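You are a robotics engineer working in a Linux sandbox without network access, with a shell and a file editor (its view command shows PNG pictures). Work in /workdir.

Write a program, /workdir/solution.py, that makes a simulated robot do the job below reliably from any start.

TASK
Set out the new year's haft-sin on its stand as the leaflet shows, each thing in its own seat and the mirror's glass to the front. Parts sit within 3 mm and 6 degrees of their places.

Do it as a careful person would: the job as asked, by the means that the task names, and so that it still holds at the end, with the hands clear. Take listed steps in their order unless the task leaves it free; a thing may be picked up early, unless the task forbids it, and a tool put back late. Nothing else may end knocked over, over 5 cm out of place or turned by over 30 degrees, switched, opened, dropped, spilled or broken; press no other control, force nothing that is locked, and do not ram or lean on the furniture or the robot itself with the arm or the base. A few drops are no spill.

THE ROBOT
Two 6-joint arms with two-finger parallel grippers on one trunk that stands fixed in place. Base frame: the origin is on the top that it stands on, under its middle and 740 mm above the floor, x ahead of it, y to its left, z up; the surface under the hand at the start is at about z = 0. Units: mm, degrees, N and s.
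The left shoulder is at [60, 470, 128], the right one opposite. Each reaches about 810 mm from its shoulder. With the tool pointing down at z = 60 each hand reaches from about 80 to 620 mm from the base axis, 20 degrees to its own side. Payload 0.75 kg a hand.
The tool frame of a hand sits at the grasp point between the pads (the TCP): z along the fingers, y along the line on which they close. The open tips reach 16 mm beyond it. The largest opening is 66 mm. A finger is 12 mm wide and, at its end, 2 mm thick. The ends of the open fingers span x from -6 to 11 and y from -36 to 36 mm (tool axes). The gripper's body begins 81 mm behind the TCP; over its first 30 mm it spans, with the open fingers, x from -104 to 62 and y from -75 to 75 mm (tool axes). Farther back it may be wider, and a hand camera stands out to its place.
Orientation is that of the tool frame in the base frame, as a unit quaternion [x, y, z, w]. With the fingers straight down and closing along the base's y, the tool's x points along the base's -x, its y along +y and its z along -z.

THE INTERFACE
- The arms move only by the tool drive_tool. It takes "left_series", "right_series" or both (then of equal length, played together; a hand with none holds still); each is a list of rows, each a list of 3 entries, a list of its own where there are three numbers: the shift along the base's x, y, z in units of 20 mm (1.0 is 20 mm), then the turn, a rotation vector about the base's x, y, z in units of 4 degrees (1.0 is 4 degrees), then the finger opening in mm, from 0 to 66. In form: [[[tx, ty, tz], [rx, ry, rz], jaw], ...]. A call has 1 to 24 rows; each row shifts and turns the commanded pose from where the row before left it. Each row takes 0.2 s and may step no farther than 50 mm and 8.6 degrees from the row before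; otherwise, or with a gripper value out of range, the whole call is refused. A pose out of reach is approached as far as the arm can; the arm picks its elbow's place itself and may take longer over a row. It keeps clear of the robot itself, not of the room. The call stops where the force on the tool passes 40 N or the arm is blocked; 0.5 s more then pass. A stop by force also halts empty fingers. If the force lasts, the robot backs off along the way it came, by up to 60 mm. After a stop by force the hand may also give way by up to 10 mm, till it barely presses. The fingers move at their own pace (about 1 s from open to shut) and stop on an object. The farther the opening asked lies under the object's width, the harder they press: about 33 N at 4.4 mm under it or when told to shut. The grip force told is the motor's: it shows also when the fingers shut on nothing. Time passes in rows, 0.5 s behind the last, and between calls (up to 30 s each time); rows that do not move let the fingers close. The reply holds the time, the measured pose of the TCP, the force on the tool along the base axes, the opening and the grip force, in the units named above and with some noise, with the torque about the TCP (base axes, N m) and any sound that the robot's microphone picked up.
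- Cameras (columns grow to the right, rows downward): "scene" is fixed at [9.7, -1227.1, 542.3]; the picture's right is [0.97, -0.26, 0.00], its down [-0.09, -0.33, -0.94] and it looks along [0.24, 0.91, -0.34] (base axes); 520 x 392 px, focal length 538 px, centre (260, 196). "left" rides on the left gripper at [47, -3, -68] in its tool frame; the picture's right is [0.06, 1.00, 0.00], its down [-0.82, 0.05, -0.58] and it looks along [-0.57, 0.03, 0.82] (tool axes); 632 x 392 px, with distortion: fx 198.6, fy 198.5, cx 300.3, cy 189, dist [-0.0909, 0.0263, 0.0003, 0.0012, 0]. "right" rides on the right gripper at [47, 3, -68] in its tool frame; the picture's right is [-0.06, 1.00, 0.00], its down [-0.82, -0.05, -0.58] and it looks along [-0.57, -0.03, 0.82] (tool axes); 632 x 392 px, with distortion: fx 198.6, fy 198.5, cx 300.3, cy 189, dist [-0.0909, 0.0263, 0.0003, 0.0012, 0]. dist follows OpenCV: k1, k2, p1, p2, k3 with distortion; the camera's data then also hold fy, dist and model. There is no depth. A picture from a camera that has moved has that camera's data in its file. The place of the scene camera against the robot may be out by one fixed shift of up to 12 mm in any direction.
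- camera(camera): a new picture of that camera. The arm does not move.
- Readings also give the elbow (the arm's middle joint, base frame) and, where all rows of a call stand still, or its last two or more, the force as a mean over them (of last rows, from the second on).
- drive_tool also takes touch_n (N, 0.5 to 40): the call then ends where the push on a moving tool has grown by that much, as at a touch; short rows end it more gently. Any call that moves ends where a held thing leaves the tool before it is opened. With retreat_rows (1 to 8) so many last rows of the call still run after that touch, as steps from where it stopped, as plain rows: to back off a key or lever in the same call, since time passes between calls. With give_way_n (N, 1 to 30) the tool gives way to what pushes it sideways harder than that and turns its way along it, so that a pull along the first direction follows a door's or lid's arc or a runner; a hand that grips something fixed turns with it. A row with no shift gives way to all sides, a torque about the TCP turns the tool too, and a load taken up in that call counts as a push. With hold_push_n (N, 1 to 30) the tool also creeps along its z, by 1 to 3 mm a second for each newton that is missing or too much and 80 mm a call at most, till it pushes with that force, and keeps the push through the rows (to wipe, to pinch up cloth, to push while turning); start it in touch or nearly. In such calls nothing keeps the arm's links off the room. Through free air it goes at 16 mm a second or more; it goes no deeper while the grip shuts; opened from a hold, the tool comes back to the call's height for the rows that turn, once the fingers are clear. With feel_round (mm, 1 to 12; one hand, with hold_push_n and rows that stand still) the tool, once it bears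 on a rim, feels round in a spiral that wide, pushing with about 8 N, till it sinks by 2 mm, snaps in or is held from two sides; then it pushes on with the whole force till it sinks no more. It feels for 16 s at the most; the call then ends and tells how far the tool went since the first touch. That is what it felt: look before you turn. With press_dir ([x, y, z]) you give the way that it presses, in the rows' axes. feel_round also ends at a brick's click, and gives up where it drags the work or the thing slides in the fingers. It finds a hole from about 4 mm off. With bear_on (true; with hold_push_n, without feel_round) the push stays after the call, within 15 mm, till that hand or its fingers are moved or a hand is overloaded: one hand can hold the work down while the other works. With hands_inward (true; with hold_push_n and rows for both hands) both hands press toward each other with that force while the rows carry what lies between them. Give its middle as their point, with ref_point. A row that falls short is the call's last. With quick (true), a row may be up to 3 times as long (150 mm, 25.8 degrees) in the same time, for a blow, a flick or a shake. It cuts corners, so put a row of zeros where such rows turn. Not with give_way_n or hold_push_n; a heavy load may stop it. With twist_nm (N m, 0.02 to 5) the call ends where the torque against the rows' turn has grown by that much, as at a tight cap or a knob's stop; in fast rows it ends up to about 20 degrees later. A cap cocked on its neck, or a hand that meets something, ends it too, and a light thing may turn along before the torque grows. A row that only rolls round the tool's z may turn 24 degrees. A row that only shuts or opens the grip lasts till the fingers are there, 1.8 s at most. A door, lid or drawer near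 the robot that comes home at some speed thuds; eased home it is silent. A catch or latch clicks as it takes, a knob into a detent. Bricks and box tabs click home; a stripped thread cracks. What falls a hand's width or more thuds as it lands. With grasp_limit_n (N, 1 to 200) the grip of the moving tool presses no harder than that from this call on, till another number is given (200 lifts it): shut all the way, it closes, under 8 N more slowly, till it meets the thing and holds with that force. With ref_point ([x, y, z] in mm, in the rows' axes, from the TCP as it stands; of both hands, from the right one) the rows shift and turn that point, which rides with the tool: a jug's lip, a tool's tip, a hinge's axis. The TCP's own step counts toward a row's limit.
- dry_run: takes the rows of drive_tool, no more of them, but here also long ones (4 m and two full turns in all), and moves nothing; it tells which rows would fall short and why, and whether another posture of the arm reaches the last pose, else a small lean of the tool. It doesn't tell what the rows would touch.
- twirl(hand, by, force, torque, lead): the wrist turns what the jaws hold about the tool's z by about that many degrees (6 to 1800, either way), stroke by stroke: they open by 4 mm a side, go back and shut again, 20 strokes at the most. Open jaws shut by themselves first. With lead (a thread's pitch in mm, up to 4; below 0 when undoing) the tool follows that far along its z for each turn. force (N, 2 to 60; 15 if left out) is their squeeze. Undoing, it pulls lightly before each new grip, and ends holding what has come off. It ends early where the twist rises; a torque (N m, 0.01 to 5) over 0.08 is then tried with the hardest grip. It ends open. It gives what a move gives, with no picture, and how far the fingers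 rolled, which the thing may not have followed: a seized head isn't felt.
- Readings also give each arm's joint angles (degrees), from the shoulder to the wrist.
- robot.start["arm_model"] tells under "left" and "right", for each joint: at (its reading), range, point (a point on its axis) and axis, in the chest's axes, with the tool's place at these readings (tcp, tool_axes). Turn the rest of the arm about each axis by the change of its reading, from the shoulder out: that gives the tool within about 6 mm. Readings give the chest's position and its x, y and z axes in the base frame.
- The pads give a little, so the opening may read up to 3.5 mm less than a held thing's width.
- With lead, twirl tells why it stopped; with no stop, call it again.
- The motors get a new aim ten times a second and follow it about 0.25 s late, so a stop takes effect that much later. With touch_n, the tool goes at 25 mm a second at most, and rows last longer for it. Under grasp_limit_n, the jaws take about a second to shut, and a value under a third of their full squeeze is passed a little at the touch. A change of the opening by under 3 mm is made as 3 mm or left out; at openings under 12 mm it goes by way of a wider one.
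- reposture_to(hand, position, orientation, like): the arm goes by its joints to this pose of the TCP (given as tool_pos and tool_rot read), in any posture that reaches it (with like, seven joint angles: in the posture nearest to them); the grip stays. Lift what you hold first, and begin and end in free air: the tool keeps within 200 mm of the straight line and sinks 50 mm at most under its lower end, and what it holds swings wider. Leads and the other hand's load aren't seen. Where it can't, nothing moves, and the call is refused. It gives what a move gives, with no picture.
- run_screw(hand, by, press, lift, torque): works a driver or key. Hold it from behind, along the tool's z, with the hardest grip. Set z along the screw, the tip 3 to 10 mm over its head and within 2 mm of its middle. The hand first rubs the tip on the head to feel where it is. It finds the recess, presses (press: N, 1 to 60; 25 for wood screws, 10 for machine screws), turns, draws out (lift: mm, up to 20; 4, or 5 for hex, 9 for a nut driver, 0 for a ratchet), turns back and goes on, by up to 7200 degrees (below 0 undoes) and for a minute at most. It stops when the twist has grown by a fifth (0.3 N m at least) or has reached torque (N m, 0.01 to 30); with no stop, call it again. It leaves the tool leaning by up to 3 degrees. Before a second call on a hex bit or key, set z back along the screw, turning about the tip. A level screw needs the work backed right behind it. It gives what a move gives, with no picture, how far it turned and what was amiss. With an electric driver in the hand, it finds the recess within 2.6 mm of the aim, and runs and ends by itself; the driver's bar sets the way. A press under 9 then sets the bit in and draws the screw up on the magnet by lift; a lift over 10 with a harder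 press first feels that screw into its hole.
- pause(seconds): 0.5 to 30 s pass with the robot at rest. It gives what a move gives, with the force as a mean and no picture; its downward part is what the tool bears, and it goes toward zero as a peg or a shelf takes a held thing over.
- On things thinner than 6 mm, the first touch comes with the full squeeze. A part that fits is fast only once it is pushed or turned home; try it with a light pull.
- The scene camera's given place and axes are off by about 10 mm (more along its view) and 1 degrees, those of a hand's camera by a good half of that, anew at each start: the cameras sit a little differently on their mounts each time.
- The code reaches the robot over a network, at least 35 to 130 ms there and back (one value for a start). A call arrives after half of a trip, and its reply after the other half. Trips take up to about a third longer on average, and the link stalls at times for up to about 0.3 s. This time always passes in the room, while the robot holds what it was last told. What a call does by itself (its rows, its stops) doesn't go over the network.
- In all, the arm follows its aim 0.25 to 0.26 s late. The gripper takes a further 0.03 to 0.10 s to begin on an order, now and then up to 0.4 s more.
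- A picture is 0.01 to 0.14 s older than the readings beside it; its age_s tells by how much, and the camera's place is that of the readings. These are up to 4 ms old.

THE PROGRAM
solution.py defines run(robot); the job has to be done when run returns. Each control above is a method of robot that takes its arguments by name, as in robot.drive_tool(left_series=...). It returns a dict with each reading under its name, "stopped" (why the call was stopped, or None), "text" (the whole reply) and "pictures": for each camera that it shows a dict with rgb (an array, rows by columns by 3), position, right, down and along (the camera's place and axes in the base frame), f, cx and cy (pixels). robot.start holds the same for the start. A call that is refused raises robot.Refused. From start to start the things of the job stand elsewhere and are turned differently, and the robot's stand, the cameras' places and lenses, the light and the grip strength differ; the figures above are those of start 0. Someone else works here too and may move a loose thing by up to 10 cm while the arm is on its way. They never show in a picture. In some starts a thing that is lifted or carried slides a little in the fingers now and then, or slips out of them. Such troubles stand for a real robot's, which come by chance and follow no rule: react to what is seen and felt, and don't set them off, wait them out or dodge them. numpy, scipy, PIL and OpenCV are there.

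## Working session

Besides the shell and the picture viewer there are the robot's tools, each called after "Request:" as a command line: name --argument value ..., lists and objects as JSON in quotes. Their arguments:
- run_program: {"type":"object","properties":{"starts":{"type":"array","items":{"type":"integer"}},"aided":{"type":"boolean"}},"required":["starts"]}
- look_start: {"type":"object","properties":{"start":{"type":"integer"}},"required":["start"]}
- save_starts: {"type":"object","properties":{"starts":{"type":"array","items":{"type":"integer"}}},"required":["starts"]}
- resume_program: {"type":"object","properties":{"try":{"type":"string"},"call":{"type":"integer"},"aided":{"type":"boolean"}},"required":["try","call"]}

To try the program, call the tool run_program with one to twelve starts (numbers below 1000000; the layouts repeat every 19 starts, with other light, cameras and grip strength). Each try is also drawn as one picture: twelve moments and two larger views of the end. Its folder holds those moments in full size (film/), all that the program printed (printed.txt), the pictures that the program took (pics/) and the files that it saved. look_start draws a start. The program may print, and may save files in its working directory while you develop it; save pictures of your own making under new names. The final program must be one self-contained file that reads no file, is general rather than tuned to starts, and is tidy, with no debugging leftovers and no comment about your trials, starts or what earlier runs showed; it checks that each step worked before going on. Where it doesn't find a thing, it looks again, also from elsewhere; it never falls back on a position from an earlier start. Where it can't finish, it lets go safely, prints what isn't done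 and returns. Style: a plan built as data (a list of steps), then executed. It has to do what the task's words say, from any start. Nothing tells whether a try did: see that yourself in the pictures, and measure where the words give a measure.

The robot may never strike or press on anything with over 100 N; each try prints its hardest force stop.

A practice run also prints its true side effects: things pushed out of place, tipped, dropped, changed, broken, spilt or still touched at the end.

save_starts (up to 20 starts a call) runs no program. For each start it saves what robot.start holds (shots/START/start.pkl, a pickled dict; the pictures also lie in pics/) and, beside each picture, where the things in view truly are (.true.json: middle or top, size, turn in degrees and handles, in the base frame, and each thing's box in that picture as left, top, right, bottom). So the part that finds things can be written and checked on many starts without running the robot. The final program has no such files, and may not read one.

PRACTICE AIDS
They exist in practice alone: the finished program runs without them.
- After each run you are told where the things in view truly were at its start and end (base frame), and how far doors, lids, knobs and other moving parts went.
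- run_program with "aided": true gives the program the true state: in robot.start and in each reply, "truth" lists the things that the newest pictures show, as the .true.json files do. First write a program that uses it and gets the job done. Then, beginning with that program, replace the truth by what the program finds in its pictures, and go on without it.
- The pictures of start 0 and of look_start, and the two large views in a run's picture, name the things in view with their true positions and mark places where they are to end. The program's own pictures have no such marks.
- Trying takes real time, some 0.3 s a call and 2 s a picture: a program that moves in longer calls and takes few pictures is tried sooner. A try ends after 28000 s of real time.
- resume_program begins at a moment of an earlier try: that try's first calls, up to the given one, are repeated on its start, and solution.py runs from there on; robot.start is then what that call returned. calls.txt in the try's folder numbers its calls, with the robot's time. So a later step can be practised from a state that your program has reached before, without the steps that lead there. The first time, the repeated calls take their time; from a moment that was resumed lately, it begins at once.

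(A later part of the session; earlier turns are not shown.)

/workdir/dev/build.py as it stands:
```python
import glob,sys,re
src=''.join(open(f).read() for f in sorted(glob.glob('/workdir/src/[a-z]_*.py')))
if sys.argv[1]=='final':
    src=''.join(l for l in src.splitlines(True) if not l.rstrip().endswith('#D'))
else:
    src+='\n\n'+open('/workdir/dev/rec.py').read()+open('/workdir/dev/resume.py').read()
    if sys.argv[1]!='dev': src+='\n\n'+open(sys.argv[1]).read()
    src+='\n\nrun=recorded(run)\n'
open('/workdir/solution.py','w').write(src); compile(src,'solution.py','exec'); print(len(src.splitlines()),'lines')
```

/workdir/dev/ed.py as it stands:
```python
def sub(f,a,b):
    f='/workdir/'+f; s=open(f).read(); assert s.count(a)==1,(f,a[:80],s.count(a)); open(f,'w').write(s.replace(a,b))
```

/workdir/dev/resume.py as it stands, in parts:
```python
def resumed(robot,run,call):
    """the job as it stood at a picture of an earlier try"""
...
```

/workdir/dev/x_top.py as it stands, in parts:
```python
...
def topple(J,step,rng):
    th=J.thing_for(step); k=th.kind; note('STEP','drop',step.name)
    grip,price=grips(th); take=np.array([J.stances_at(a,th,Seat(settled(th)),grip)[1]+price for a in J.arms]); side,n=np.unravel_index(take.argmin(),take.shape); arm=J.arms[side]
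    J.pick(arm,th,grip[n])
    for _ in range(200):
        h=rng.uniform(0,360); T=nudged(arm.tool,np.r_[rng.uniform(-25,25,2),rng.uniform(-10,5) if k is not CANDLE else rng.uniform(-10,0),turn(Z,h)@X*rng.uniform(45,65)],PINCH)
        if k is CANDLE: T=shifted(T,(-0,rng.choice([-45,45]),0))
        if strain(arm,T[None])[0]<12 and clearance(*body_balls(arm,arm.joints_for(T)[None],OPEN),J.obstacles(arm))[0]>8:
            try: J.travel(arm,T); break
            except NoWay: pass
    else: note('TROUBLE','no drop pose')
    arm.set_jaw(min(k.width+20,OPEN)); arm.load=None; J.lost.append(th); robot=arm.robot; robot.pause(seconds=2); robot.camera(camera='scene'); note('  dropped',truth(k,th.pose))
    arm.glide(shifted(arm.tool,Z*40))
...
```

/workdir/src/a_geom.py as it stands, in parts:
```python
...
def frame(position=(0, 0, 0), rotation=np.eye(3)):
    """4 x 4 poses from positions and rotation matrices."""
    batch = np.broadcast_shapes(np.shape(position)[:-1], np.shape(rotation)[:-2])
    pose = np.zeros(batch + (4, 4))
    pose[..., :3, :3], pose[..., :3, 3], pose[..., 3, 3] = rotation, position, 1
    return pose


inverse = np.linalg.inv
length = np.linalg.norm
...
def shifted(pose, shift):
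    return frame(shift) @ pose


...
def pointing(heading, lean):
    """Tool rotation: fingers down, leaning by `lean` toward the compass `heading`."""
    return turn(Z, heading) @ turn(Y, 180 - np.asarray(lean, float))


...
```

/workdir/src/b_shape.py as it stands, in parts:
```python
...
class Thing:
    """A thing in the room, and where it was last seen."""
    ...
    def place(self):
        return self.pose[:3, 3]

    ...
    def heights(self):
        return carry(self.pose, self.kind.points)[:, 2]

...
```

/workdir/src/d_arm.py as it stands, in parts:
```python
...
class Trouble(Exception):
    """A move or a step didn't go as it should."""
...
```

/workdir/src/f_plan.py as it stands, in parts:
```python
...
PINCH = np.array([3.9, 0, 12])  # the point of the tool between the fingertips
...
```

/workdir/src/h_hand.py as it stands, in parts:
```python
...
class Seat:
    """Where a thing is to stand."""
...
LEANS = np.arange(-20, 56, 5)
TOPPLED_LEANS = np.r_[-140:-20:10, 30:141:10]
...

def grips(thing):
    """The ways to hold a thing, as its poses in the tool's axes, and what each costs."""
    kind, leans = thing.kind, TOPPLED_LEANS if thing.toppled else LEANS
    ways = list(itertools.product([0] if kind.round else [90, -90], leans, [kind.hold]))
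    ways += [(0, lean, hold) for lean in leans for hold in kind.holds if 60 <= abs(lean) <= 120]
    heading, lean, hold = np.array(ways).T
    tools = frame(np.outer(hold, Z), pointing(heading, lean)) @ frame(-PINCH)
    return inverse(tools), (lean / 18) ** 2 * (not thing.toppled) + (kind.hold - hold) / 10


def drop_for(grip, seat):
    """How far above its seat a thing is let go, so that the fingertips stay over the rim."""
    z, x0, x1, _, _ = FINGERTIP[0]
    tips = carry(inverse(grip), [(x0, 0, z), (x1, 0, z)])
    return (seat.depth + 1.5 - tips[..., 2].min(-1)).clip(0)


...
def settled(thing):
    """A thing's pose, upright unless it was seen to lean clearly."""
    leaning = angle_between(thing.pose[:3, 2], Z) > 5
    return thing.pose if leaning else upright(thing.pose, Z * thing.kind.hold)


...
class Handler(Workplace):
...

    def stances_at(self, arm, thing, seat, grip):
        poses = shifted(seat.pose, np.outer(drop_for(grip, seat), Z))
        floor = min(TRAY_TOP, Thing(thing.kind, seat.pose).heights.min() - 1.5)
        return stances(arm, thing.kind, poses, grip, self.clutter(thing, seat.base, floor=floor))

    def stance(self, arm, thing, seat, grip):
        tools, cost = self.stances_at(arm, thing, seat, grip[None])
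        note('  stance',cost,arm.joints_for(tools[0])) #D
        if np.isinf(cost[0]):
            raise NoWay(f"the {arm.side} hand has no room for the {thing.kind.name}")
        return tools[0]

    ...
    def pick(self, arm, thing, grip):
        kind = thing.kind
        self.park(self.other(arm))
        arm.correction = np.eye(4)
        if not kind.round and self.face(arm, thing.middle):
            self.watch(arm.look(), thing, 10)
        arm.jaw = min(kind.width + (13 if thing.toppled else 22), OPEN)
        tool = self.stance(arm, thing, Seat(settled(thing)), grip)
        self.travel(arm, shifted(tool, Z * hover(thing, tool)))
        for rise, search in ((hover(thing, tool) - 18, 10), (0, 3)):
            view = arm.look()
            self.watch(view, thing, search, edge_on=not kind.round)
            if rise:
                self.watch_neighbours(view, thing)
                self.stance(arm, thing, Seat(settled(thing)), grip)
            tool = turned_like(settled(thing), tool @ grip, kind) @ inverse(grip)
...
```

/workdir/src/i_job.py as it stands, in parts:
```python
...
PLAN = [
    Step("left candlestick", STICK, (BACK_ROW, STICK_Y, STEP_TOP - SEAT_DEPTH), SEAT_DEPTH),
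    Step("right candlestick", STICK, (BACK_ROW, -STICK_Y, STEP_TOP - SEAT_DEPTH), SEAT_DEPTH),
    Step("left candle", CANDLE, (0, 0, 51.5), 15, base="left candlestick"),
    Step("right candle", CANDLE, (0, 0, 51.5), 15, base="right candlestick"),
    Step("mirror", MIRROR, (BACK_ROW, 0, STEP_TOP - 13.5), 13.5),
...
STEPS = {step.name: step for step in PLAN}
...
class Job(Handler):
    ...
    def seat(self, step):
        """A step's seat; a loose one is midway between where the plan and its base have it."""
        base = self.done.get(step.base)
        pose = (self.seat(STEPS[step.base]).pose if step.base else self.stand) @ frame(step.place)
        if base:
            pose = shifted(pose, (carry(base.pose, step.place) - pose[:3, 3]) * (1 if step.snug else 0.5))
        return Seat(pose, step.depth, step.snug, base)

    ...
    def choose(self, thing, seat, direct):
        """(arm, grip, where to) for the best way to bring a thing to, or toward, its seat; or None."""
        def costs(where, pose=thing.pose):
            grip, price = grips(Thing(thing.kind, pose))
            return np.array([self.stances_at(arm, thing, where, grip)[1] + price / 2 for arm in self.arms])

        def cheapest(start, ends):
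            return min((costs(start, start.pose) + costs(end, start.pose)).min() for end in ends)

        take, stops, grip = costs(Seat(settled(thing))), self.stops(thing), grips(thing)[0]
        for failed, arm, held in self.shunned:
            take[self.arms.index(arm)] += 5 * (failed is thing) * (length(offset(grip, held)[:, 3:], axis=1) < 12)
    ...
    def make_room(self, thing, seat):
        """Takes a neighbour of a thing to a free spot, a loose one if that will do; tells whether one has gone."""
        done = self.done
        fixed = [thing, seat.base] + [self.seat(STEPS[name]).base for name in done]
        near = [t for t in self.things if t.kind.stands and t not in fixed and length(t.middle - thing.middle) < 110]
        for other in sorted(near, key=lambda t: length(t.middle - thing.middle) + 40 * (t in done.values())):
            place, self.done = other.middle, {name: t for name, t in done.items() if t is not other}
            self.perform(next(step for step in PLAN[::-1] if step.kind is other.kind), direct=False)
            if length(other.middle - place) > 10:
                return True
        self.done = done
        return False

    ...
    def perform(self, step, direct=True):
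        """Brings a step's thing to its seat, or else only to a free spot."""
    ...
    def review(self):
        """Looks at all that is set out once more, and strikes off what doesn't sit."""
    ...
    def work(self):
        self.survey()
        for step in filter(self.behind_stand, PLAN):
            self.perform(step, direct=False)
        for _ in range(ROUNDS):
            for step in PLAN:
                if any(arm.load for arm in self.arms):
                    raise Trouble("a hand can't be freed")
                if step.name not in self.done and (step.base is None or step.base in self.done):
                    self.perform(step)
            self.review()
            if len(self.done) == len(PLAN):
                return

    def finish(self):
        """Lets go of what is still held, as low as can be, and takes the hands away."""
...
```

```bash
cd /workdir && cp -r src old/src_032 && python - <<'E'
import sys; sys.path.insert(0,'dev')
from ed import sub
sub('src/h_hand.py','''def grips(thing):
    """The ways to hold a thing, as its poses in the tool's axes, and what each costs."""
    kind, leans = thing.kind, TOPPLED_LEANS if thing.toppled else LEANS
    ways = list(itertools.product([0] if kind.round else [90, -90], leans, [kind.hold]))
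    ways += [(0, lean, hold) for lean in leans for hold in kind.holds if 60 <= abs(lean) <= 120]
    heading, lean, hold = np.array(ways).T
    tools = frame(np.outer(hold, Z), pointing(heading, lean)) @ frame(-PINCH)
    return inverse(tools), (lean / 18) ** 2 * (not thing.toppled) + (kind.hold - hold) / 10
''','''def grips(kind, seat):
    """The ways to take a thing from a seat, as its poses in the tool's axes, and what each costs."""
    toppled = Thing(kind, seat.pose).toppled
    leans = TOPPLED_LEANS if toppled else LEANS
    ways = list(itertools.product([0] if kind.round else [90, -90], leans, [kind.hold]))
    ways += [(0, lean, hold) for lean in leans for hold in kind.holds if 60 <= abs(lean) <= 120]
    heading, lean, hold = np.array(ways).T
    tools = frame(np.outer(hold, Z), pointing(heading, lean)) @ frame(-PINCH)
    rise = drop_for(inverse(tools), seat)
    return inverse(shifted(tools, np.outer(rise, Z))), (lean / 18) ** 2 * (not toppled) + (kind.hold - hold) / 10 + rise
''')
sub('src/h_hand.py','''    def stances_at(self, arm, thing, seat, grip):''','''    def whereabouts(self, thing):
        """The seat that a thing is now in; that may be down in another thing."""
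        for other in self.things:
            depth = other.heights.max() - thing.place[2]
            if 0 < depth < other.kind.height - 5 and length((other.middle - thing.middle)[:2]) < 12 and not thing.toppled:
                return Seat(settled(thing), depth, base=other)
        return Seat(settled(thing))

    def stances_at(self, arm, thing, seat, grip):''')
sub('src/h_hand.py',"tool = self.stance(arm, thing, Seat(settled(thing)), grip)","tool = self.stance(arm, thing, self.whereabouts(thing), grip)")
sub('src/h_hand.py',"                self.stance(arm, thing, Seat(settled(thing)), grip)","                self.stance(arm, thing, self.whereabouts(thing), grip)")
sub('src/i_job.py','''        def costs(where, pose=thing.pose):
            grip, price = grips(Thing(thing.kind, pose))
            return np.array([self.stances_at(arm, thing, where, grip)[1] + price / 2 for arm in self.arms])

        def cheapest(start, ends):
            return min((costs(start, start.pose) + costs(end, start.pose)).min() for end in ends)

        take, stops, grip = costs(Seat(settled(thing))), self.stops(thing), grips(thing)[0]
''','''        here = self.whereabouts(thing)

        def costs(where, start=here):
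            grip, price = grips(thing.kind, start)
            return np.array([self.stances_at(arm, thing, where, grip)[1] + price / 2 for arm in self.arms])

        def cheapest(start, ends):
            return min((costs(start, start) + costs(end, start)).min() for end in ends)

        take, stops, grip = costs(here), self.stops(thing), grips(thing.kind, here)[0]
''')
sub('src/i_job.py','''        done = self.done
        fixed = [thing, seat.base] + [self.seat(STEPS[name]).base for name in done]
        near = [t for t in self.things if t.kind.stands and t not in fixed and length(t.middle - thing.middle) < 110]
        for other in sorted(near, key=lambda t: length(t.middle - thing.middle) + 40 * (t in done.values())):
''','''        def helps(others):
            trial = copy.copy(self)
            trial.things = [t for t in self.things if t not in others]
            return bool(trial.choose(thing, seat, direct=True))

        def bother(other):
            return length(other.middle - thing.middle) + 40 * (other in done.values()) - 100 * helps([other])

        done = self.done
        fixed = [thing, seat.base] + [self.seat(STEPS[name]).base for name in done]
        near = [t for t in self.things if t.kind.stands and t not in fixed and length(t.middle - thing.middle) < 110]
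        for other in sorted(near, key=bother) if helps(near) else []:
''')
sub('src/i_job.py','''            for step in PLAN:
                if any(arm.load for arm in self.arms):
                    raise Trouble("a hand can't be freed")
                if step.name not in self.done and (step.base is None or step.base in self.done):
                    self.perform(step)
            self.review()
''','''            failed = []
            for step in PLAN * 2:  # the second pass puts back what had to make room
                if any(arm.load for arm in self.arms):
                    raise Trouble("a hand can't be freed")
                if step.name not in self.done and step not in failed and step.base in (None, *self.done):
                    self.perform(step)
                    failed += [step] * (step.name not in self.done)
            self.review()
''')
E
sed -i 's/grip,price=grips(th);/grip,price=grips(k,J.whereabouts(th));/' dev/x_top.py; grep -n "grips(" dev/*.py | cut -c1-120
cat > dev/x_regrip.py <<'E'
def run(robot):
    J=resumed(robot,'032_start54',555)
    for name in ('garlic','apple','apple','garlic','garlic','apple','garlic'):
        J.done.pop(name,None); J.perform(STEPS[name])
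    J.finish()
E
python dev/build.py dev/x_regrip.py
```

```text
dev/x_top.py:4:    grip,price=grips(k,J.whereabouts(th)); take=np.array([J.stances_at(a,th,Seat(settled(th)),grip)[1]+pr
2122 lines
```

Request:
resume_program --try "032_start54" --call 555 --aided true

```text
start 54: the program ran to its end; ended at 1314 s after 208 calls; force stops 0; side effects: none; picture: runs/033_start54/film.png
truly, at the start (base frame, mm): white sumac bowl middle [279.0, -308.0, 27.0], turned 174.0 degrees; small yellow bowl middle [343.0, 253.0, 23.0], turned -23.0 degrees; blue coin bowl middle [361.0, 366.0, 25.0], turned 83.0 degrees; small purple bowl middle [155.0, -58.0, 17.0], turned 46.0 degrees; pink pudding bowl middle [367.0, -414.0, 17.0], turned -54.0 degrees; teal sprout bowl middle [148.0, 89.0, 31.0], turned -163.0 degrees; green oleaster bowl middle [77.0, -178.0, 21.0], turned 100.0 degrees; small red apple middle [80.0, 208.0, 20.0], turned 62.0 degrees; garlic bulb middle [327.0, -214.0, 26.0], turned -113.0 degrees; red wooden egg middle [504.0, 233.0, 30.0], turned 136.0 degrees; blue wooden egg middle [256.0, 242.0, 30.0], turned 97.0 degrees; arched mirror middle [505.0, -275.0, 81.0], turned -90.0 degrees; brass candlestick middle [524.0, 130.0, 40.0], turned 52.0 degrees; red candle middle [510.0, -65.0, 49.0], turned -90.0 degrees; brass candlestick middle [529.0, 68.0, 40.0], turned -49.0 degrees; red candle middle [510.0, -135.0, 49.0], turned -90.0 degrees
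truly, at the end (base frame, mm): white sumac bowl middle [262.0, 124.0, 36.0], turned -115.0 degrees; small yellow bowl middle [262.0, 49.0, 32.0], turned -46.0 degrees; blue coin bowl middle [263.0, -29.0, 34.0], turned -14.0 degrees; small purple bowl middle [262.0, -104.0, 32.0], turned -13.0 degrees; pink pudding bowl middle [331.0, 85.0, 32.0], turned 46.0 degrees; teal sprout bowl middle [332.0, 9.0, 46.0], turned -128.0 degrees; green oleaster bowl middle [331.0, -67.0, 36.0], turned 157.0 degrees; small red apple middle [261.0, 49.0, 46.0], turned 77.0 degrees; garlic bulb middle [263.0, -103.0, 47.0], turned -99.0 degrees; red wooden egg middle [336.0, 152.0, 53.0], turned 39.0 degrees; blue wooden egg middle [336.0, -132.0, 53.0], turned -85.0 degrees; arched mirror middle [412.0, 10.0, 102.0], turned -90.0 degrees; brass candlestick middle [413.0, 132.0, 67.0], turned 49.0 degrees; red candle middle [413.0, 132.0, 127.0], turned -95.0 degrees; brass candlestick middle [413.0, -112.0, 67.0], turned -48.0 degrees; red candle middle [413.0, -112.0, 127.0], turned -78.0 degrees
apple: the apple doesn't sit right
```

```bash
cd /workdir && grep -v ' line \| route \| stance \| glide \| drift \| base ' runs/033_start54/dbg.txt | cut -c1-150 | grep 'STEP\|choose\|watch\|shut\|down\|check\|TROU\|load' | awk '/load/{if(p~/shut/)print; p=$0; next} {print; p=$0}' | sed 's/^[0-9]*\/[0-9]* *//' | head -70
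```

```text
STEP garlic True
choose garlic right 5.19 direct True lean 0.00 [ 265.13 -104.67   26.75] [0. 0. 1.]
watch garlic 0.98 64 0.80 [ 0.02 -0.17  1.54 -0.08 -0.14  0.18] [ 262.65 -105.08   28.73] T 260,-104,27 t0
watch garlic 0.94 67 0.80 [-0.05 -0.08  0.17 -0.01 -0.01 -0.33] [ 262.6  -105.17   28.9 ] T 260,-104,27 t0
shut 33.10 16.50
load 1.00 68 46/47 [ 0.32  0.12  0.33  0.04  0.03 -0.13] [ 4.49  0.12 16.69] T 261,-105,64 t0
down 1.06 seen [0.28 0.42 0.68] tilt 0.38
check 0.98 63 45/42 [ 0.01  1.28  0.65  0.04 -0.06 -0.15] [-0.32  1.27  1.35  1.43 -2.15  2.73] T 263,-102,25 t3
STEP apple True
choose apple left 0.00 direct True lean 0.00 [264.78  47.29  26.83] [0. 0. 1.]
watch apple 0.88 98 0.91 [-0.42 -0.74 -1.18  0.24 -0.14 -0.42] [ 82.91 207.57   0.64] T 80,208,0 t0
watch apple 0.89 113 0.90 [ 0.24  0.07  0.05  0.03 -0.01  0.22] [ 83.16 207.66   0.69] T 80,208,0 t0
shut 40.60 16.00
load 0.92 122 93/93 [-0.02  0.1   0.35  0.06 -0.2   0.  ] [ 3.68  0.1  10.73] T 80,208,38 t0
down 1.75 seen [ 0.47 -0.65  1.68] tilt 0.49
check 0.85 92 62/66 [ 0.82 -2.06  0.58  0.28  0.08  0.03] [ 0.76 -1.92  0.97  0.96  0.29  0.18] T 263,47,27 t0
check 0.72 132 91/90 [ 0.83 -2.07  0.41  0.15  0.02  0.11] [ 0.75 -2.27 -0.03 -2.1   1.07 -0.03] T 263,47,27 t0
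check 0.75 194 138/136 [ 0.74 -1.79  0.67 -0.21 -0.19  0.33] [ 0.93 -1.96  0.58 -0.93 -0.49 -0.14] T 263,47,27 t0
STEP apple True
choose apple left 0.00 direct True lean 0.00 [264.78  47.29  26.83] [0. 0. 1.]
watch apple 0.88 99 0.91 [ 0.26  0.46  0.56  0.27  0.21 -0.14] [265.74  46.01  28.06] T 263,47,27 t0
watch apple 0.92 116 0.90 [ 0.09  0.14 -0.32  0.02  0.02 -0.19] [265.82  46.16  27.74] T 263,47,27 t0
shut 40.60 15.70
load 0.82 109 80/84 [-0.13  0.09  0.41  0.11  0.21 -0.01] [ 3.48  0.09 10.93] T 263,47,63 t0
down 1.79 seen [-0.46  0.42  1.85] tilt 0.47
check 0.89 97 67/69 [-0.8   0.29  0.49  0.33  0.15  0.07] [-0.87  0.45  0.84  1.05  0.28  0.01] T 261,49,27 t0
STEP garlic True
choose garlic right 4.97 direct True lean 0.00 [ 265.13 -104.67   26.75] [0. 0. 1.]
watch garlic 1.00 64 0.88 [-0.14  0.28  1.54 -0.04  0.04 -0.25] [ 265.   -103.11   28.95] T 263,-102,25 t3
watch garlic 0.94 68 0.86 [-0.25 -0.59  0.15 -0.15 -2.61 -0.28] [ 265.73 -103.76   29.12] T 263,-102,25 t3
shut 33.90 16.70
load 0.96 66 44/45 [ 0.31  0.28  0.21 -0.04  0.01  0.01] [ 3.67  0.28 15.76] T 263,-102,63 t3
down 1.11 seen [-0.25 -0.08  1.05] tilt 0.29
check 1.00 63 43/45 [-0.54  0.88  0.66  0.01  0.02 -0.22] [-0.69  0.6   1.75  0.97 -0.88 -0.42] T 262,-103,27 t0
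STEP garlic True
choose garlic right 4.96 direct True lean 0.00 [ 265.13 -104.67   26.75] [0. 0. 1.]
watch garlic 1.00 65 0.90 [ 0.16 -0.3   1.32 -0.01 -0.04 -0.25] [ 264.75 -104.08   28.73] T 262,-103,27 t0
watch garlic 0.96 71 0.84 [-0.09  0.16  0.29 -0.01 -0.    0.19] [ 264.67 -103.93   29.02] T 262,-103,27 t0
shut 33.50 16.90
load 1.00 68 45/47 [ 0.46  0.08  0.4   0.03 -0.02  0.02] [ 3.52  0.08 15.93] T 261,-103,63 t0
down 0.19 seen [-0.08 -0.83  0.02] tilt 0.46
check 0.98 61 46/48 [ 0.83  1.41  0.51  0.04 -0.1   0.6 ] [ 0.57  1.2   1.36  1.01 -2.37 -0.3 ] T 264,-102,26 t3
STEP apple True
choose apple left 0.00 direct True lean 0.00 [264.78  47.29  26.83] [0. 0. 1.]
watch apple 0.95 106 0.92 [ 0.35  0.76  0.51 -0.27 -0.12  0.2 ] [264.32  48.34  27.82] T 261,49,27 t0
watch apple 0.87 111 0.91 [-0.46  0.05  0.23 -0.01 -0.01  0.17] [263.87  48.38  28.05] T 261,49,27 t0
shut 40.20 16.40
load 0.81 110 83/85 [0.03 0.08 0.76 0.16 0.24 0.03] [ 3.82  0.08 11.77] T 262,51,63 t0
down 1.54 seen [ 0.44 -0.38  1.45] tilt 0.37
check 0.87 95 61/65 [ 0.98 -2.09  0.73  0.33  0.12 -0.1 ] [ 0.94 -1.92  1.16  1.24  0.34 -0.17] T 263,47,27 t0
check 0.84 152 103/106 [ 1.07 -2.05  0.43 -0.16  0.06 -0.  ] [ 0.9  -2.13  0.67 -0.9   0.79 -0.05] T 263,47,27 t0
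check 0.84 218 155/157 [ 1.07 -1.96  0.52 -0.16 -0.18  0.16] [ 1.11 -2.01  0.54 -0.35 -0.35 -0.01] T 263,47,27 t0
TROUBLE the apple doesn't sit right
choose apple left 0.00 direct True lean 0.00 [264.78  47.29  26.83] [0. 0. 1.]
watch apple 0.93 104 0.91 [ 0.05  0.81  0.74  0.21  0.19 -0.29] [265.88  46.17  28.09] T 263,47,27 t0
watch apple 0.91 115 0.89 [ 0.   -0.23 -0.21  0.04  0.01  0.35] [265.87  45.96  27.88] T 263,47,27 t0
shut 40.60 15.50
load 0.80 107 83/85 [ 0.91  0.11  0.37  0.19  0.16 -0.02] [ 3.72  0.11 11.05] T 263,48,63 t0
down 0.43 seen [-0.01  0.52  0.71] tilt 0.43
check 0.85 93 63/63 [-0.64 -0.47  0.57  0.29  0.08 -0.07] [-0.66 -0.28  1.19  1.03 -0.09 -0.2 ] T 261,49,27 t0
STEP garlic True
choose garlic right 5.12 direct True lean 0.00 [ 265.13 -104.67   26.75] [0. 0. 1.]
watch garlic 1.00 66 0.86 [-0.13 -0.24  1.43 -0.08  0.06 42.95] [ 265.83 -103.5    28.68] T 264,-102,26 t3
watch garlic 0.99 71 0.80 [ 0.04 -0.15  0.23 -0.01 -0.02  2.47] [ 265.87 -103.66   28.91] T 264,-102,26 t3
shut 33.50 16.60
load 0.96 65 45/45 [ 0.43  0.15 -0.15  0.01 -0.02  0.1 ] [ 2.83  0.15 16.19] T 263,-102,64 t2
down 1.13 seen [ 0.62 -0.06  1.18] tilt 0.44
check 0.98 62 44/32 [-0.13  0.78  0.44  0.05 -0.01 -0.62] [ 0.72  3.39 -5.38  5.46 -3.63 -0.37] T 263,-103,27 t0
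```

```bash
cd /workdir && python dev/build.py dev
```

```text
2115 lines
```

Request:
run_program --starts '[40,41,42,44,46,47]' --aided true

```text
start 40: the program ran to its end; ended at 1469 s after 781 calls; force stops 1, the hardest at 40 N; side effects: none; picture: runs/034_start40/film.png
truly, at the start (base frame, mm): white sumac bowl middle [146.0, -101.0, 21.0], turned -30.0 degrees; small yellow bowl middle [340.0, 451.0, 17.0], turned 28.0 degrees; blue coin bowl middle [520.0, 318.0, 25.0], turned -43.0 degrees; small purple bowl middle [336.0, -323.0, 23.0], turned -128.0 degrees; pink pudding bowl middle [346.0, -220.0, 23.0], turned -46.0 degrees; teal sprout bowl middle [228.0, 351.0, 37.0], turned 120.0 degrees; green oleaster bowl middle [187.0, -326.0, 23.0], turned -12.0 degrees; small red apple middle [320.0, 308.0, 26.0], turned -6.0 degrees; garlic bulb middle [437.0, -278.0, 26.0], turned 113.0 degrees; red wooden egg middle [483.0, 459.0, 24.0], turned 30.0 degrees; blue wooden egg middle [486.0, 5.0, 30.0], turned 2.0 degrees; arched mirror middle [505.0, -275.0, 81.0], turned -90.0 degrees; brass candlestick middle [410.0, 342.0, 40.0], turned -8.0 degrees; red candle middle [510.0, -65.0, 49.0], turned -90.0 degrees; brass candlestick middle [489.0, 222.0, 40.0], turned 33.0 degrees; red candle middle [510.0, -135.0, 49.0], turned -90.0 degrees
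truly, at the end (base frame, mm): white sumac bowl middle [262.0, 124.0, 36.0], turned 131.0 degrees; small yellow bowl middle [263.0, 47.0, 32.0], turned -23.0 degrees; blue coin bowl middle [262.0, -30.0, 34.0], turned -55.0 degrees; small purple bowl middle [261.0, -104.0, 32.0], turned -126.0 degrees; pink pudding bowl middle [333.0, 86.0, 32.0], turned -79.0 degrees; teal sprout bowl middle [333.0, 10.0, 46.0], turned 108.0 degrees; green oleaster bowl middle [332.0, -67.0, 36.0], turned 68.0 degrees; small red apple middle [263.0, 48.0, 46.0], turned -46.0 degrees; garlic bulb middle [261.0, -106.0, 47.0], turned 148.0 degrees; red wooden egg middle [336.0, 151.0, 53.0], turned -25.0 degrees; blue wooden egg middle [337.0, -132.0, 53.0], turned -87.0 degrees; arched mirror middle [413.0, 10.0, 102.0], turned -90.0 degrees; brass candlestick middle [412.0, -113.0, 67.0], turned -111.0 degrees; red candle middle [412.0, 132.0, 127.0], turned -63.0 degrees; brass candlestick middle [412.0, 132.0, 67.0], turned 30.0 degrees; red candle middle [412.0, -113.0, 127.0], turned -80.0 degrees
blue egg: left arm: the blue egg has slipped out
blue egg: the right hand has no room for the blue egg
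mirror: the mirror isn't where it was
oleaster bowl: the oleaster bowl wasn't gripped
oleaster bowl: right arm: stopped in row 1 (right hand): the force on the tool passed its limit at 40 N (the readings are from after the stop); the commanded pose is now the measured one
blue egg: the left hand has no room for the blue egg
blue egg: the left hand has no room for the blue egg
blue egg: the blue egg doesn't go into its seat
blue egg: the blue egg doesn't go into its seat
sumac bowl: the sumac bowl wasn't gripped
The haft-sin is set out.

start 41: the program ran to its end; ended at 2892 s after 1331 calls; force stops 0; side effects: none; picture: runs/034_start41/film.png
truly, at the start (base frame, mm): white sumac bowl middle [67.0, -180.0, 21.0], turned -114.0 degrees; small yellow bowl middle [282.0, 361.0, 23.0], turned -80.0 degrees; blue coin bowl middle [505.0, 88.0, 25.0], turned 179.0 degrees; small purple bowl middle [142.0, -72.0, 17.0], turned -89.0 degrees; pink pudding bowl middle [432.0, -429.0, 17.0], turned -85.0 degrees; teal sprout bowl middle [152.0, 349.0, 31.0], turned 76.0 degrees; green oleaster bowl middle [355.0, -215.0, 27.0], turned -90.0 degrees; small red apple middle [396.0, 357.0, 26.0], turned 6.0 degrees; garlic bulb middle [448.0, -249.0, 26.0], turned 76.0 degrees; red wooden egg middle [470.0, 325.0, 33.0], turned -90.0 degrees; blue wooden egg middle [440.0, 245.0, 33.0], turned -90.0 degrees; arched mirror middle [505.0, -275.0, 81.0], turned -90.0 degrees; brass candlestick middle [523.0, 312.0, 40.0], turned -7.0 degrees; red candle middle [510.0, -65.0, 49.0], turned -90.0 degrees; brass candlestick middle [279.0, 268.0, 40.0], turned 47.0 degrees; red candle middle [510.0, -135.0, 49.0], turned -90.0 degrees
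truly, at the end (base frame, mm): white sumac bowl middle [49.0, -196.0, 21.0], turned 167.0 degrees; small yellow bowl middle [263.0, 49.0, 32.0], turned -111.0 degrees; blue coin bowl middle [261.0, -29.0, 34.0], turned 119.0 degrees; small purple bowl middle [261.0, -105.0, 32.0], turned -139.0 degrees; pink pudding bowl middle [332.0, 85.0, 32.0], turned -80.0 degrees; teal sprout bowl middle [331.0, 11.0, 46.0], turned -59.0 degrees; green oleaster bowl middle [331.0, -67.0, 36.0], turned -36.0 degrees; small red apple middle [263.0, 48.0, 46.0], turned -36.0 degrees; garlic bulb middle [262.0, -104.0, 47.0], turned 107.0 degrees; red wooden egg middle [336.0, 152.0, 53.0], turned -118.0 degrees; blue wooden egg middle [336.0, -132.0, 53.0], turned -163.0 degrees; arched mirror middle [412.0, 10.0, 102.0], turned -90.0 degrees; brass candlestick middle [413.0, -111.0, 67.0], turned -87.0 degrees; red candle middle [411.0, 132.0, 127.0], turned -98.0 degrees; brass candlestick middle [411.0, 132.0, 67.0], turned 46.0 degrees; red candle middle [413.0, -111.0, 127.0], turned -81.0 degrees
oleaster bowl: the oleaster bowl wasn't gripped
oleaster bowl: the oleaster bowl wasn't gripped
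oleaster bowl: the oleaster bowl wasn't gripped
oleaster bowl: the oleaster bowl wasn't gripped
oleaster bowl: the oleaster bowl wasn't gripped
oleaster bowl: the oleaster bowl wasn't gripped
oleaster bowl: the oleaster bowl wasn't gripped
oleaster bowl: the oleaster bowl wasn't gripped
oleaster bowl: the oleaster bowl wasn't gripped
sumac bowl: the sumac bowl wasn't gripped
sumac bowl: the sumac bowl wasn't gripped
sumac bowl: the sumac bowl wasn't gripped
sumac bowl: the sumac bowl wasn't gripped
sumac bowl: the sumac bowl wasn't gripped
sumac bowl: the sumac bowl wasn't gripped
sumac bowl: the sumac bowl wasn't gripped
sumac bowl: the sumac bowl wasn't gripped
sumac bowl: the sumac bowl wasn't gripped
oleaster bowl: the oleaster bowl wasn't gripped
oleaster bowl: the oleaster bowl wasn't gripped
oleaster bowl: the oleaster bowl wasn't gripped
oleaster bowl: the oleaster bowl wasn't gripped
oleaster bowl: the oleaster bowl wasn't gripped
oleaster bowl: the oleaster bowl wasn't gripped
oleaster bowl: the oleaster bowl wasn't gripped
oleaster bowl: the oleaster bowl wasn't gripped
oleaster bowl: the oleaster bowl wasn't gripped
sumac bowl: the sumac bowl wasn't gripped
sumac bowl: the sumac bowl wasn't gripped
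sumac bowl: the sumac bowl wasn't gripped
sumac bowl: the sumac bowl wasn't gripped
sumac bowl: the sumac bowl wasn't gripped
sumac bowl: the sumac bowl wasn't gripped
sumac bowl: the sumac bowl wasn't gripped
sumac bowl: the sumac bowl wasn't gripped
sumac bowl: the sumac bowl wasn't gripped
oleaster bowl: the oleaster bowl wasn't gripped
oleaster bowl: the oleaster bowl wasn't gripped
oleaster bowl: the oleaster bowl wasn't gripped
oleaster bowl: the oleaster bowl wasn't gripped
oleaster bowl: the oleaster bowl wasn't gripped
oleaster bowl: the oleaster bowl wasn't gripped
sumac bowl: the sumac bowl wasn't gripped
sumac bowl: the sumac bowl wasn't gripped
sumac bowl: the sumac bowl wasn't gripped
sumac bowl: the sumac bowl wasn't gripped
sumac bowl: the sumac bowl wasn't gripped
sumac bowl: the sumac bowl wasn't gripped
sumac bowl: the sumac bowl wasn't gripped
sumac bowl: the sumac bowl wasn't gripped
sumac bowl: the sumac bowl wasn't gripped
Not done: sumac bowl

start 42: the program ran to its end; ended at 1909 s after 963 calls; force stops 0; side effects: none; picture: runs/034_start42/film.png
truly, at the start (base frame, mm): white sumac bowl middle [462.0, -371.0, 21.0], turned -69.0 degrees; small yellow bowl middle [306.0, 389.0, 23.0], turned -164.0 degrees; blue coin bowl middle [523.0, 402.0, 25.0], turned -101.0 degrees; small purple bowl middle [86.0, -225.0, 17.0], turned 131.0 degrees; pink pudding bowl middle [420.0, -203.0, 23.0], turned 107.0 degrees; teal sprout bowl middle [177.0, 111.0, 31.0], turned -91.0 degrees; green oleaster bowl middle [338.0, -150.0, 27.0], turned -178.0 degrees; small red apple middle [431.0, 411.0, 26.0], turned -133.0 degrees; garlic bulb middle [500.0, 52.0, 26.0], turned -97.0 degrees; red wooden egg middle [504.0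, 277.0, 30.0], turned 127.0 degrees; blue wooden egg middle [440.0, 295.0, 33.0], turned -90.0 degrees; arched mirror middle [505.0, -225.0, 81.0], turned -90.0 degrees; brass candlestick middle [328.0, 319.0, 40.0], turned -100.0 degrees; red candle middle [510.0, -15.0, 49.0], turned -90.0 degrees; brass candlestick middle [494.0, 111.0, 40.0], turned -176.0 degrees; red candle middle [510.0, -85.0, 49.0], turned -90.0 degrees
truly, at the end (base frame, mm): white sumac bowl middle [262.0, 175.0, 36.0], turned -72.0 degrees; small yellow bowl middle [262.0, 97.0, 32.0], turned 155.0 degrees; blue coin bowl middle [261.0, 23.0, 34.0], turned -109.0 degrees; small purple bowl middle [261.0, -55.0, 32.0], turned 77.0 degrees; pink pudding bowl middle [332.0, 136.0, 32.0], turned -171.0 degrees; teal sprout bowl middle [333.0, 59.0, 46.0], turned -52.0 degrees; green oleaster bowl middle [333.0, -17.0, 36.0], turned 162.0 degrees; small red apple middle [262.0, 97.0, 46.0], turned 176.0 degrees; garlic bulb middle [262.0, -53.0, 47.0], turned -132.0 degrees; red wooden egg middle [336.0, 202.0, 53.0], turned 114.0 degrees; blue wooden egg middle [336.0, -82.0, 53.0], turned -90.0 degrees; arched mirror middle [412.0, 60.0, 102.0], turned -90.0 degrees; brass candlestick middle [412.0, -62.0, 67.0], turned -95.0 degrees; red candle middle [412.0, 181.0, 127.0], turned -93.0 degrees; brass candlestick middle [412.0, 181.0, 67.0], turned -179.0 degrees; red candle middle [412.0, -62.0, 127.0], turned -91.0 degrees
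oleaster bowl: the oleaster bowl wasn't gripped
oleaster bowl: the oleaster bowl wasn't gripped
oleaster bowl: the oleaster bowl wasn't gripped
oleaster bowl: the oleaster bowl wasn't gripped
oleaster bowl: the oleaster bowl wasn't gripped
oleaster bowl: the oleaster bowl wasn't gripped
oleaster bowl: the oleaster bowl wasn't gripped
oleaster bowl: the left hand has no room for the oleaster bowl
sumac bowl: right arm: stopped in row 3 (right hand): the held thing left the tool; the commanded pose is now the measured one
sumac bowl: right arm: stopped in row 1 (right hand): the held thing left the tool; the commanded pose is now the measured one
sumac bowl: the sumac bowl wasn't gripped
sumac bowl: the sumac bowl wasn't gripped
sumac bowl: the sumac bowl wasn't gripped
sumac bowl: the sumac bowl wasn't gripped
sumac bowl: right arm: stopped in row 1 (right hand): the held thing left the tool; the commanded pose is now the measured one
sumac bowl: the sumac bowl wasn't gripped
sumac bowl: right arm: stopped in row 1 (right hand): the held thing left the tool; the commanded pose is now the measured one
sumac bowl: the sumac bowl wasn't gripped
sumac bowl: right arm: stopped in row 3 (right hand): the held thing left the tool; the commanded pose is now the measured one
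sumac bowl: right arm: stopped in row 1 (right hand): the held thing left the tool; the commanded pose is now the measured one
sumac bowl: the sumac bowl wasn't gripped
sumac bowl: the sumac bowl wasn't gripped
sumac bowl: right arm: stopped in row 1 (right hand): the held thing left the tool; the commanded pose is now the measured one
sumac bowl: right arm: stopped in row 3 (right hand): the held thing left the tool; the commanded pose is now the measured one
sumac bowl: right arm: stopped in row 1 (right hand): the held thing left the tool; the commanded pose is now the measured one
sumac bowl: the sumac bowl wasn't gripped
sumac bowl: left arm: stopped in row 3 (left hand): the held thing left the tool; the commanded pose is now the measured one
sumac bowl: the sumac bowl wasn't gripped
sumac bowl: the sumac bowl wasn't gripped
The haft-sin is set out.

start 44: the program ran to its end; ended at 1556 s after 793 calls; force stops 0; side effects: none; picture: runs/034_start44/film.png
truly, at the start (base frame, mm): white sumac bowl middle [129.0, -31.0, 21.0], turned 2.0 degrees; small yellow bowl middle [265.0, 380.0, 23.0], turned -90.0 degrees; blue coin bowl middle [356.0, 416.0, 25.0], turned 40.0 degrees; small purple bowl middle [53.0, -219.0, 17.0], turned -48.0 degrees; pink pudding bowl middle [312.0, -381.0, 17.0], turned -15.0 degrees; teal sprout bowl middle [117.0, 290.0, 31.0], turned 40.0 degrees; green oleaster bowl middle [355.0, -165.0, 27.0], turned -90.0 degrees; small red apple middle [98.0, 119.0, 20.0], turned -95.0 degrees; garlic bulb middle [412.0, -250.0, 26.0], turned -1.0 degrees; red wooden egg middle [470.0, 375.0, 33.0], turned -90.0 degrees; blue wooden egg middle [322.0, 308.0, 30.0], turned -84.0 degrees; arched mirror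 middle [505.0, -225.0, 81.0], turned -90.0 degrees; brass candlestick middle [396.0, 519.0, 34.0], turned -100.0 degrees; red candle middle [510.0, -15.0, 49.0], turned -90.0 degrees; brass candlestick middle [532.0, 86.0, 40.0], turned 105.0 degrees; red candle middle [510.0, -85.0, 49.0], turned -90.0 degrees
truly, at the end (base frame, mm): white sumac bowl middle [261.0, 174.0, 36.0], turned -93.0 degrees; small yellow bowl middle [261.0, 97.0, 32.0], turned -133.0 degrees; blue coin bowl middle [261.0, 23.0, 34.0], turned -62.0 degrees; small purple bowl middle [262.0, -55.0, 32.0], turned -120.0 degrees; pink pudding bowl middle [332.0, 136.0, 32.0], turned 72.0 degrees; teal sprout bowl middle [333.0, 61.0, 46.0], turned -22.0 degrees; green oleaster bowl middle [333.0, -15.0, 36.0], turned -71.0 degrees; small red apple middle [262.0, 98.0, 46.0], turned -68.0 degrees; garlic bulb middle [262.0, -54.0, 47.0], turned 27.0 degrees; red wooden egg middle [336.0, 202.0, 53.0], turned -140.0 degrees; blue wooden egg middle [336.0, -82.0, 53.0], turned -65.0 degrees; arched mirror middle [412.0, 60.0, 102.0], turned -90.0 degrees; brass candlestick middle [411.0, -62.0, 67.0], turned -124.0 degrees; red candle middle [413.0, 182.0, 127.0], turned -100.0 degrees; brass candlestick middle [413.0, 182.0, 67.0], turned 90.0 degrees; red candle middle [411.0, -62.0, 127.0], turned -81.0 degrees
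oleaster bowl: the oleaster bowl wasn't gripped
oleaster bowl: the oleaster bowl wasn't gripped
oleaster bowl: the oleaster bowl wasn't gripped
oleaster bowl: the oleaster bowl wasn't gripped
oleaster bowl: the oleaster bowl wasn't gripped
oleaster bowl: the oleaster bowl wasn't gripped
oleaster bowl: the oleaster bowl wasn't gripped
oleaster bowl: the oleaster bowl wasn't gripped
oleaster bowl: left arm: the oleaster bowl has slipped out
sumac bowl: the sumac bowl wasn't gripped
sumac bowl: the sumac bowl wasn't gripped
oleaster bowl: the oleaster bowl lies otherwise than it seemed
oleaster bowl: the oleaster bowl wasn't gripped
oleaster bowl: the oleaster bowl wasn't gripped
The haft-sin is set out.

start 46: the program ran to its end; ended at 1727 s after 853 calls; force stops 0; side effects: none; picture: runs/034_start46/film.png
truly, at the start (base frame, mm): white sumac bowl middle [445.0, -299.0, 27.0], turned -111.0 degrees; small yellow bowl middle [77.0, 124.0, 17.0], turned -62.0 degrees; blue coin bowl middle [158.0, 331.0, 19.0], turned -73.0 degrees; small purple bowl middle [324.0, -388.0, 19.0], turned 147.0 degrees; pink pudding bowl middle [246.0, -211.0, 23.0], turned -26.0 degrees; teal sprout bowl middle [265.0, 235.0, 37.0], turned -90.0 degrees; green oleaster bowl middle [355.0, -215.0, 27.0], turned -90.0 degrees; small red apple middle [168.0, 148.0, 20.0], turned 72.0 degrees; garlic bulb middle [426.0, -216.0, 26.0], turned -135.0 degrees; red wooden egg middle [337.0, 223.0, 30.0], turned 132.0 degrees; blue wooden egg middle [301.0, 339.0, 30.0], turned 79.0 degrees; arched mirror middle [505.0, -275.0, 81.0], turned -90.0 degrees; brass candlestick middle [443.0, 463.0, 34.0], turned 179.0 degrees; red candle middle [510.0, -65.0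, 49.0], turned -90.0 degrees; brass candlestick middle [512.0, 7.0, 40.0], turned -149.0 degrees; red candle middle [510.0, -135.0, 49.0], turned -90.0 degrees
truly, at the end (base frame, mm): white sumac bowl middle [262.0, 125.0, 36.0], turned 66.0 degrees; small yellow bowl middle [261.0, 48.0, 32.0], turned -33.0 degrees; blue coin bowl middle [261.0, -27.0, 34.0], turned -124.0 degrees; small purple bowl middle [262.0, -104.0, 32.0], turned 154.0 degrees; pink pudding bowl middle [332.0, 86.0, 32.0], turned -50.0 degrees; teal sprout bowl middle [332.0, 11.0, 46.0], turned -127.0 degrees; green oleaster bowl middle [333.0, -66.0, 36.0], turned 6.0 degrees; small red apple middle [262.0, 47.0, 46.0], turned 84.0 degrees; garlic bulb middle [261.0, -104.0, 47.0], turned -111.0 degrees; red wooden egg middle [336.0, 152.0, 53.0], turned 97.0 degrees; blue wooden egg middle [336.0, -132.0, 53.0], turned 10.0 degrees; arched mirror middle [412.0, 10.0, 102.0], turned -90.0 degrees; brass candlestick middle [413.0, -112.0, 67.0], turned 57.0 degrees; red candle middle [411.0, 132.0, 127.0], turned -107.0 degrees; brass candlestick middle [411.0, 132.0, 67.0], turned -173.0 degrees; brass weight of 500 g middle [250.0, 800.0, 39.0], turned 90.0 degrees
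right candlestick: the candlestick isn't where it was
oleaster bowl: the oleaster bowl wasn't gripped
oleaster bowl: the oleaster bowl wasn't gripped
oleaster bowl: the oleaster bowl wasn't gripped
oleaster bowl: the oleaster bowl wasn't gripped
oleaster bowl: the oleaster bowl wasn't gripped
oleaster bowl: the oleaster bowl wasn't gripped
oleaster bowl: the oleaster bowl wasn't gripped
oleaster bowl: right arm: stopped in row 3 (right hand): the held thing left the tool; the commanded pose is now the measured one
oleaster bowl: the oleaster bowl wasn't gripped
sumac bowl: the sumac bowl wasn't gripped
sumac bowl: the sumac bowl wasn't gripped
sumac bowl: right arm: stopped in row 1 (right hand): the held thing left the tool; the commanded pose is now the measured one
sumac bowl: the sumac bowl wasn't gripped
sumac bowl: right arm: stopped in row 1 (right hand): the held thing left the tool; the commanded pose is now the measured one
sumac bowl: the sumac bowl wasn't gripped
oleaster bowl: the oleaster bowl wasn't gripped
oleaster bowl: the oleaster bowl wasn't gripped
oleaster bowl: the oleaster bowl wasn't gripped
oleaster bowl: the oleaster bowl wasn't gripped
oleaster bowl: the oleaster bowl wasn't gripped
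The haft-sin is set out.

start 47: the program ran to its end; ended at 641 s after 335 calls; force stops 0; side effects: none; picture: runs/034_start47/film.png
truly, at the start (base frame, mm): white sumac bowl middle [238.0, -348.0, 27.0], turned -12.0 degrees; small yellow bowl middle [233.0, 276.0, 23.0], turned -124.0 degrees; blue coin bowl middle [431.0, 407.0, 19.0], turned 110.0 degrees; small purple bowl middle [204.0, -439.0, 18.0], turned 28.0 degrees; pink pudding bowl middle [270.0, -259.0, 23.0], turned -6.0 degrees; teal sprout bowl middle [501.0, -28.0, 37.0], turned -90.0 degrees; green oleaster bowl middle [306.0, -463.0, 21.0], turned -76.0 degrees; small red apple middle [87.0, 51.0, 20.0], turned 131.0 degrees; garlic bulb middle [355.0, -257.0, 26.0], turned -142.0 degrees; red wooden egg middle [314.0, 171.0, 30.0], turned 71.0 degrees; blue wooden egg middle [440.0, 195.0, 33.0], turned -90.0 degrees; arched mirror middle [505.0, -325.0, 81.0], turned -90.0 degrees; brass candlestick middle [515.0, 172.0, 40.0], turned -107.0 degrees; red candle middle [510.0, -115.0, 49.0], turned -90.0 degrees; brass candlestick middle [389.0, 162.0, 40.0], turned 172.0 degrees; red candle middle [510.0, -185.0, 49.0], turned -90.0 degrees
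truly, at the end (base frame, mm): white sumac bowl middle [238.0, -348.0, 27.0], turned -12.0 degrees; small yellow bowl middle [233.0, 276.0, 23.0], turned -124.0 degrees; blue coin bowl middle [431.0, 407.0, 19.0], turned 110.0 degrees; small purple bowl middle [204.0, -439.0, 18.0], turned 28.0 degrees; pink pudding bowl middle [270.0, -259.0, 23.0], turned -6.0 degrees; teal sprout bowl middle [154.0, -18.0, 31.0], turned -100.0 degrees; green oleaster bowl middle [48.0, -106.0, 21.0], turned 83.0 degrees; small red apple middle [87.0, 51.0, 20.0], turned 131.0 degrees; garlic bulb middle [355.0, -257.0, 26.0], turned -142.0 degrees; red wooden egg middle [314.0, 171.0, 30.0], turned 71.0 degrees; blue wooden egg middle [440.0, 195.0, 33.0], turned -90.0 degrees; arched mirror middle [412.0, -39.0, 102.0], turned -90.0 degrees; brass candlestick middle [413.0, -162.0, 67.0], turned 156.0 degrees; red candle middle [412.0, 82.0, 127.0], turned -95.0 degrees; brass candlestick middle [411.0, 82.0, 67.0], turned 166.0 degrees; red candle middle [413.0, -162.0, 127.0], turned -86.0 degrees
oleaster bowl: right arm: the oleaster bowl has slipped out
oleaster bowl: the oleaster bowl lies otherwise than it seemed
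oleaster bowl: the oleaster bowl wasn't gripped
oleaster bowl: the oleaster bowl can't be made out in the right hand
oleaster bowl: the oleaster bowl can't be made out in the right hand
oleaster bowl: the oleaster bowl can't be made out in the right hand
oleaster bowl: the oleaster bowl can't be made out in the right hand
oleaster bowl: the oleaster bowl can't be made out in the right hand
Giving up: a hand can't be freed
Not done: oleaster bowl, sprout bowl, pudding bowl, blue egg, red egg, purple bowl, coin bowl, yellow bowl, sumac bowl, garlic, apple
```

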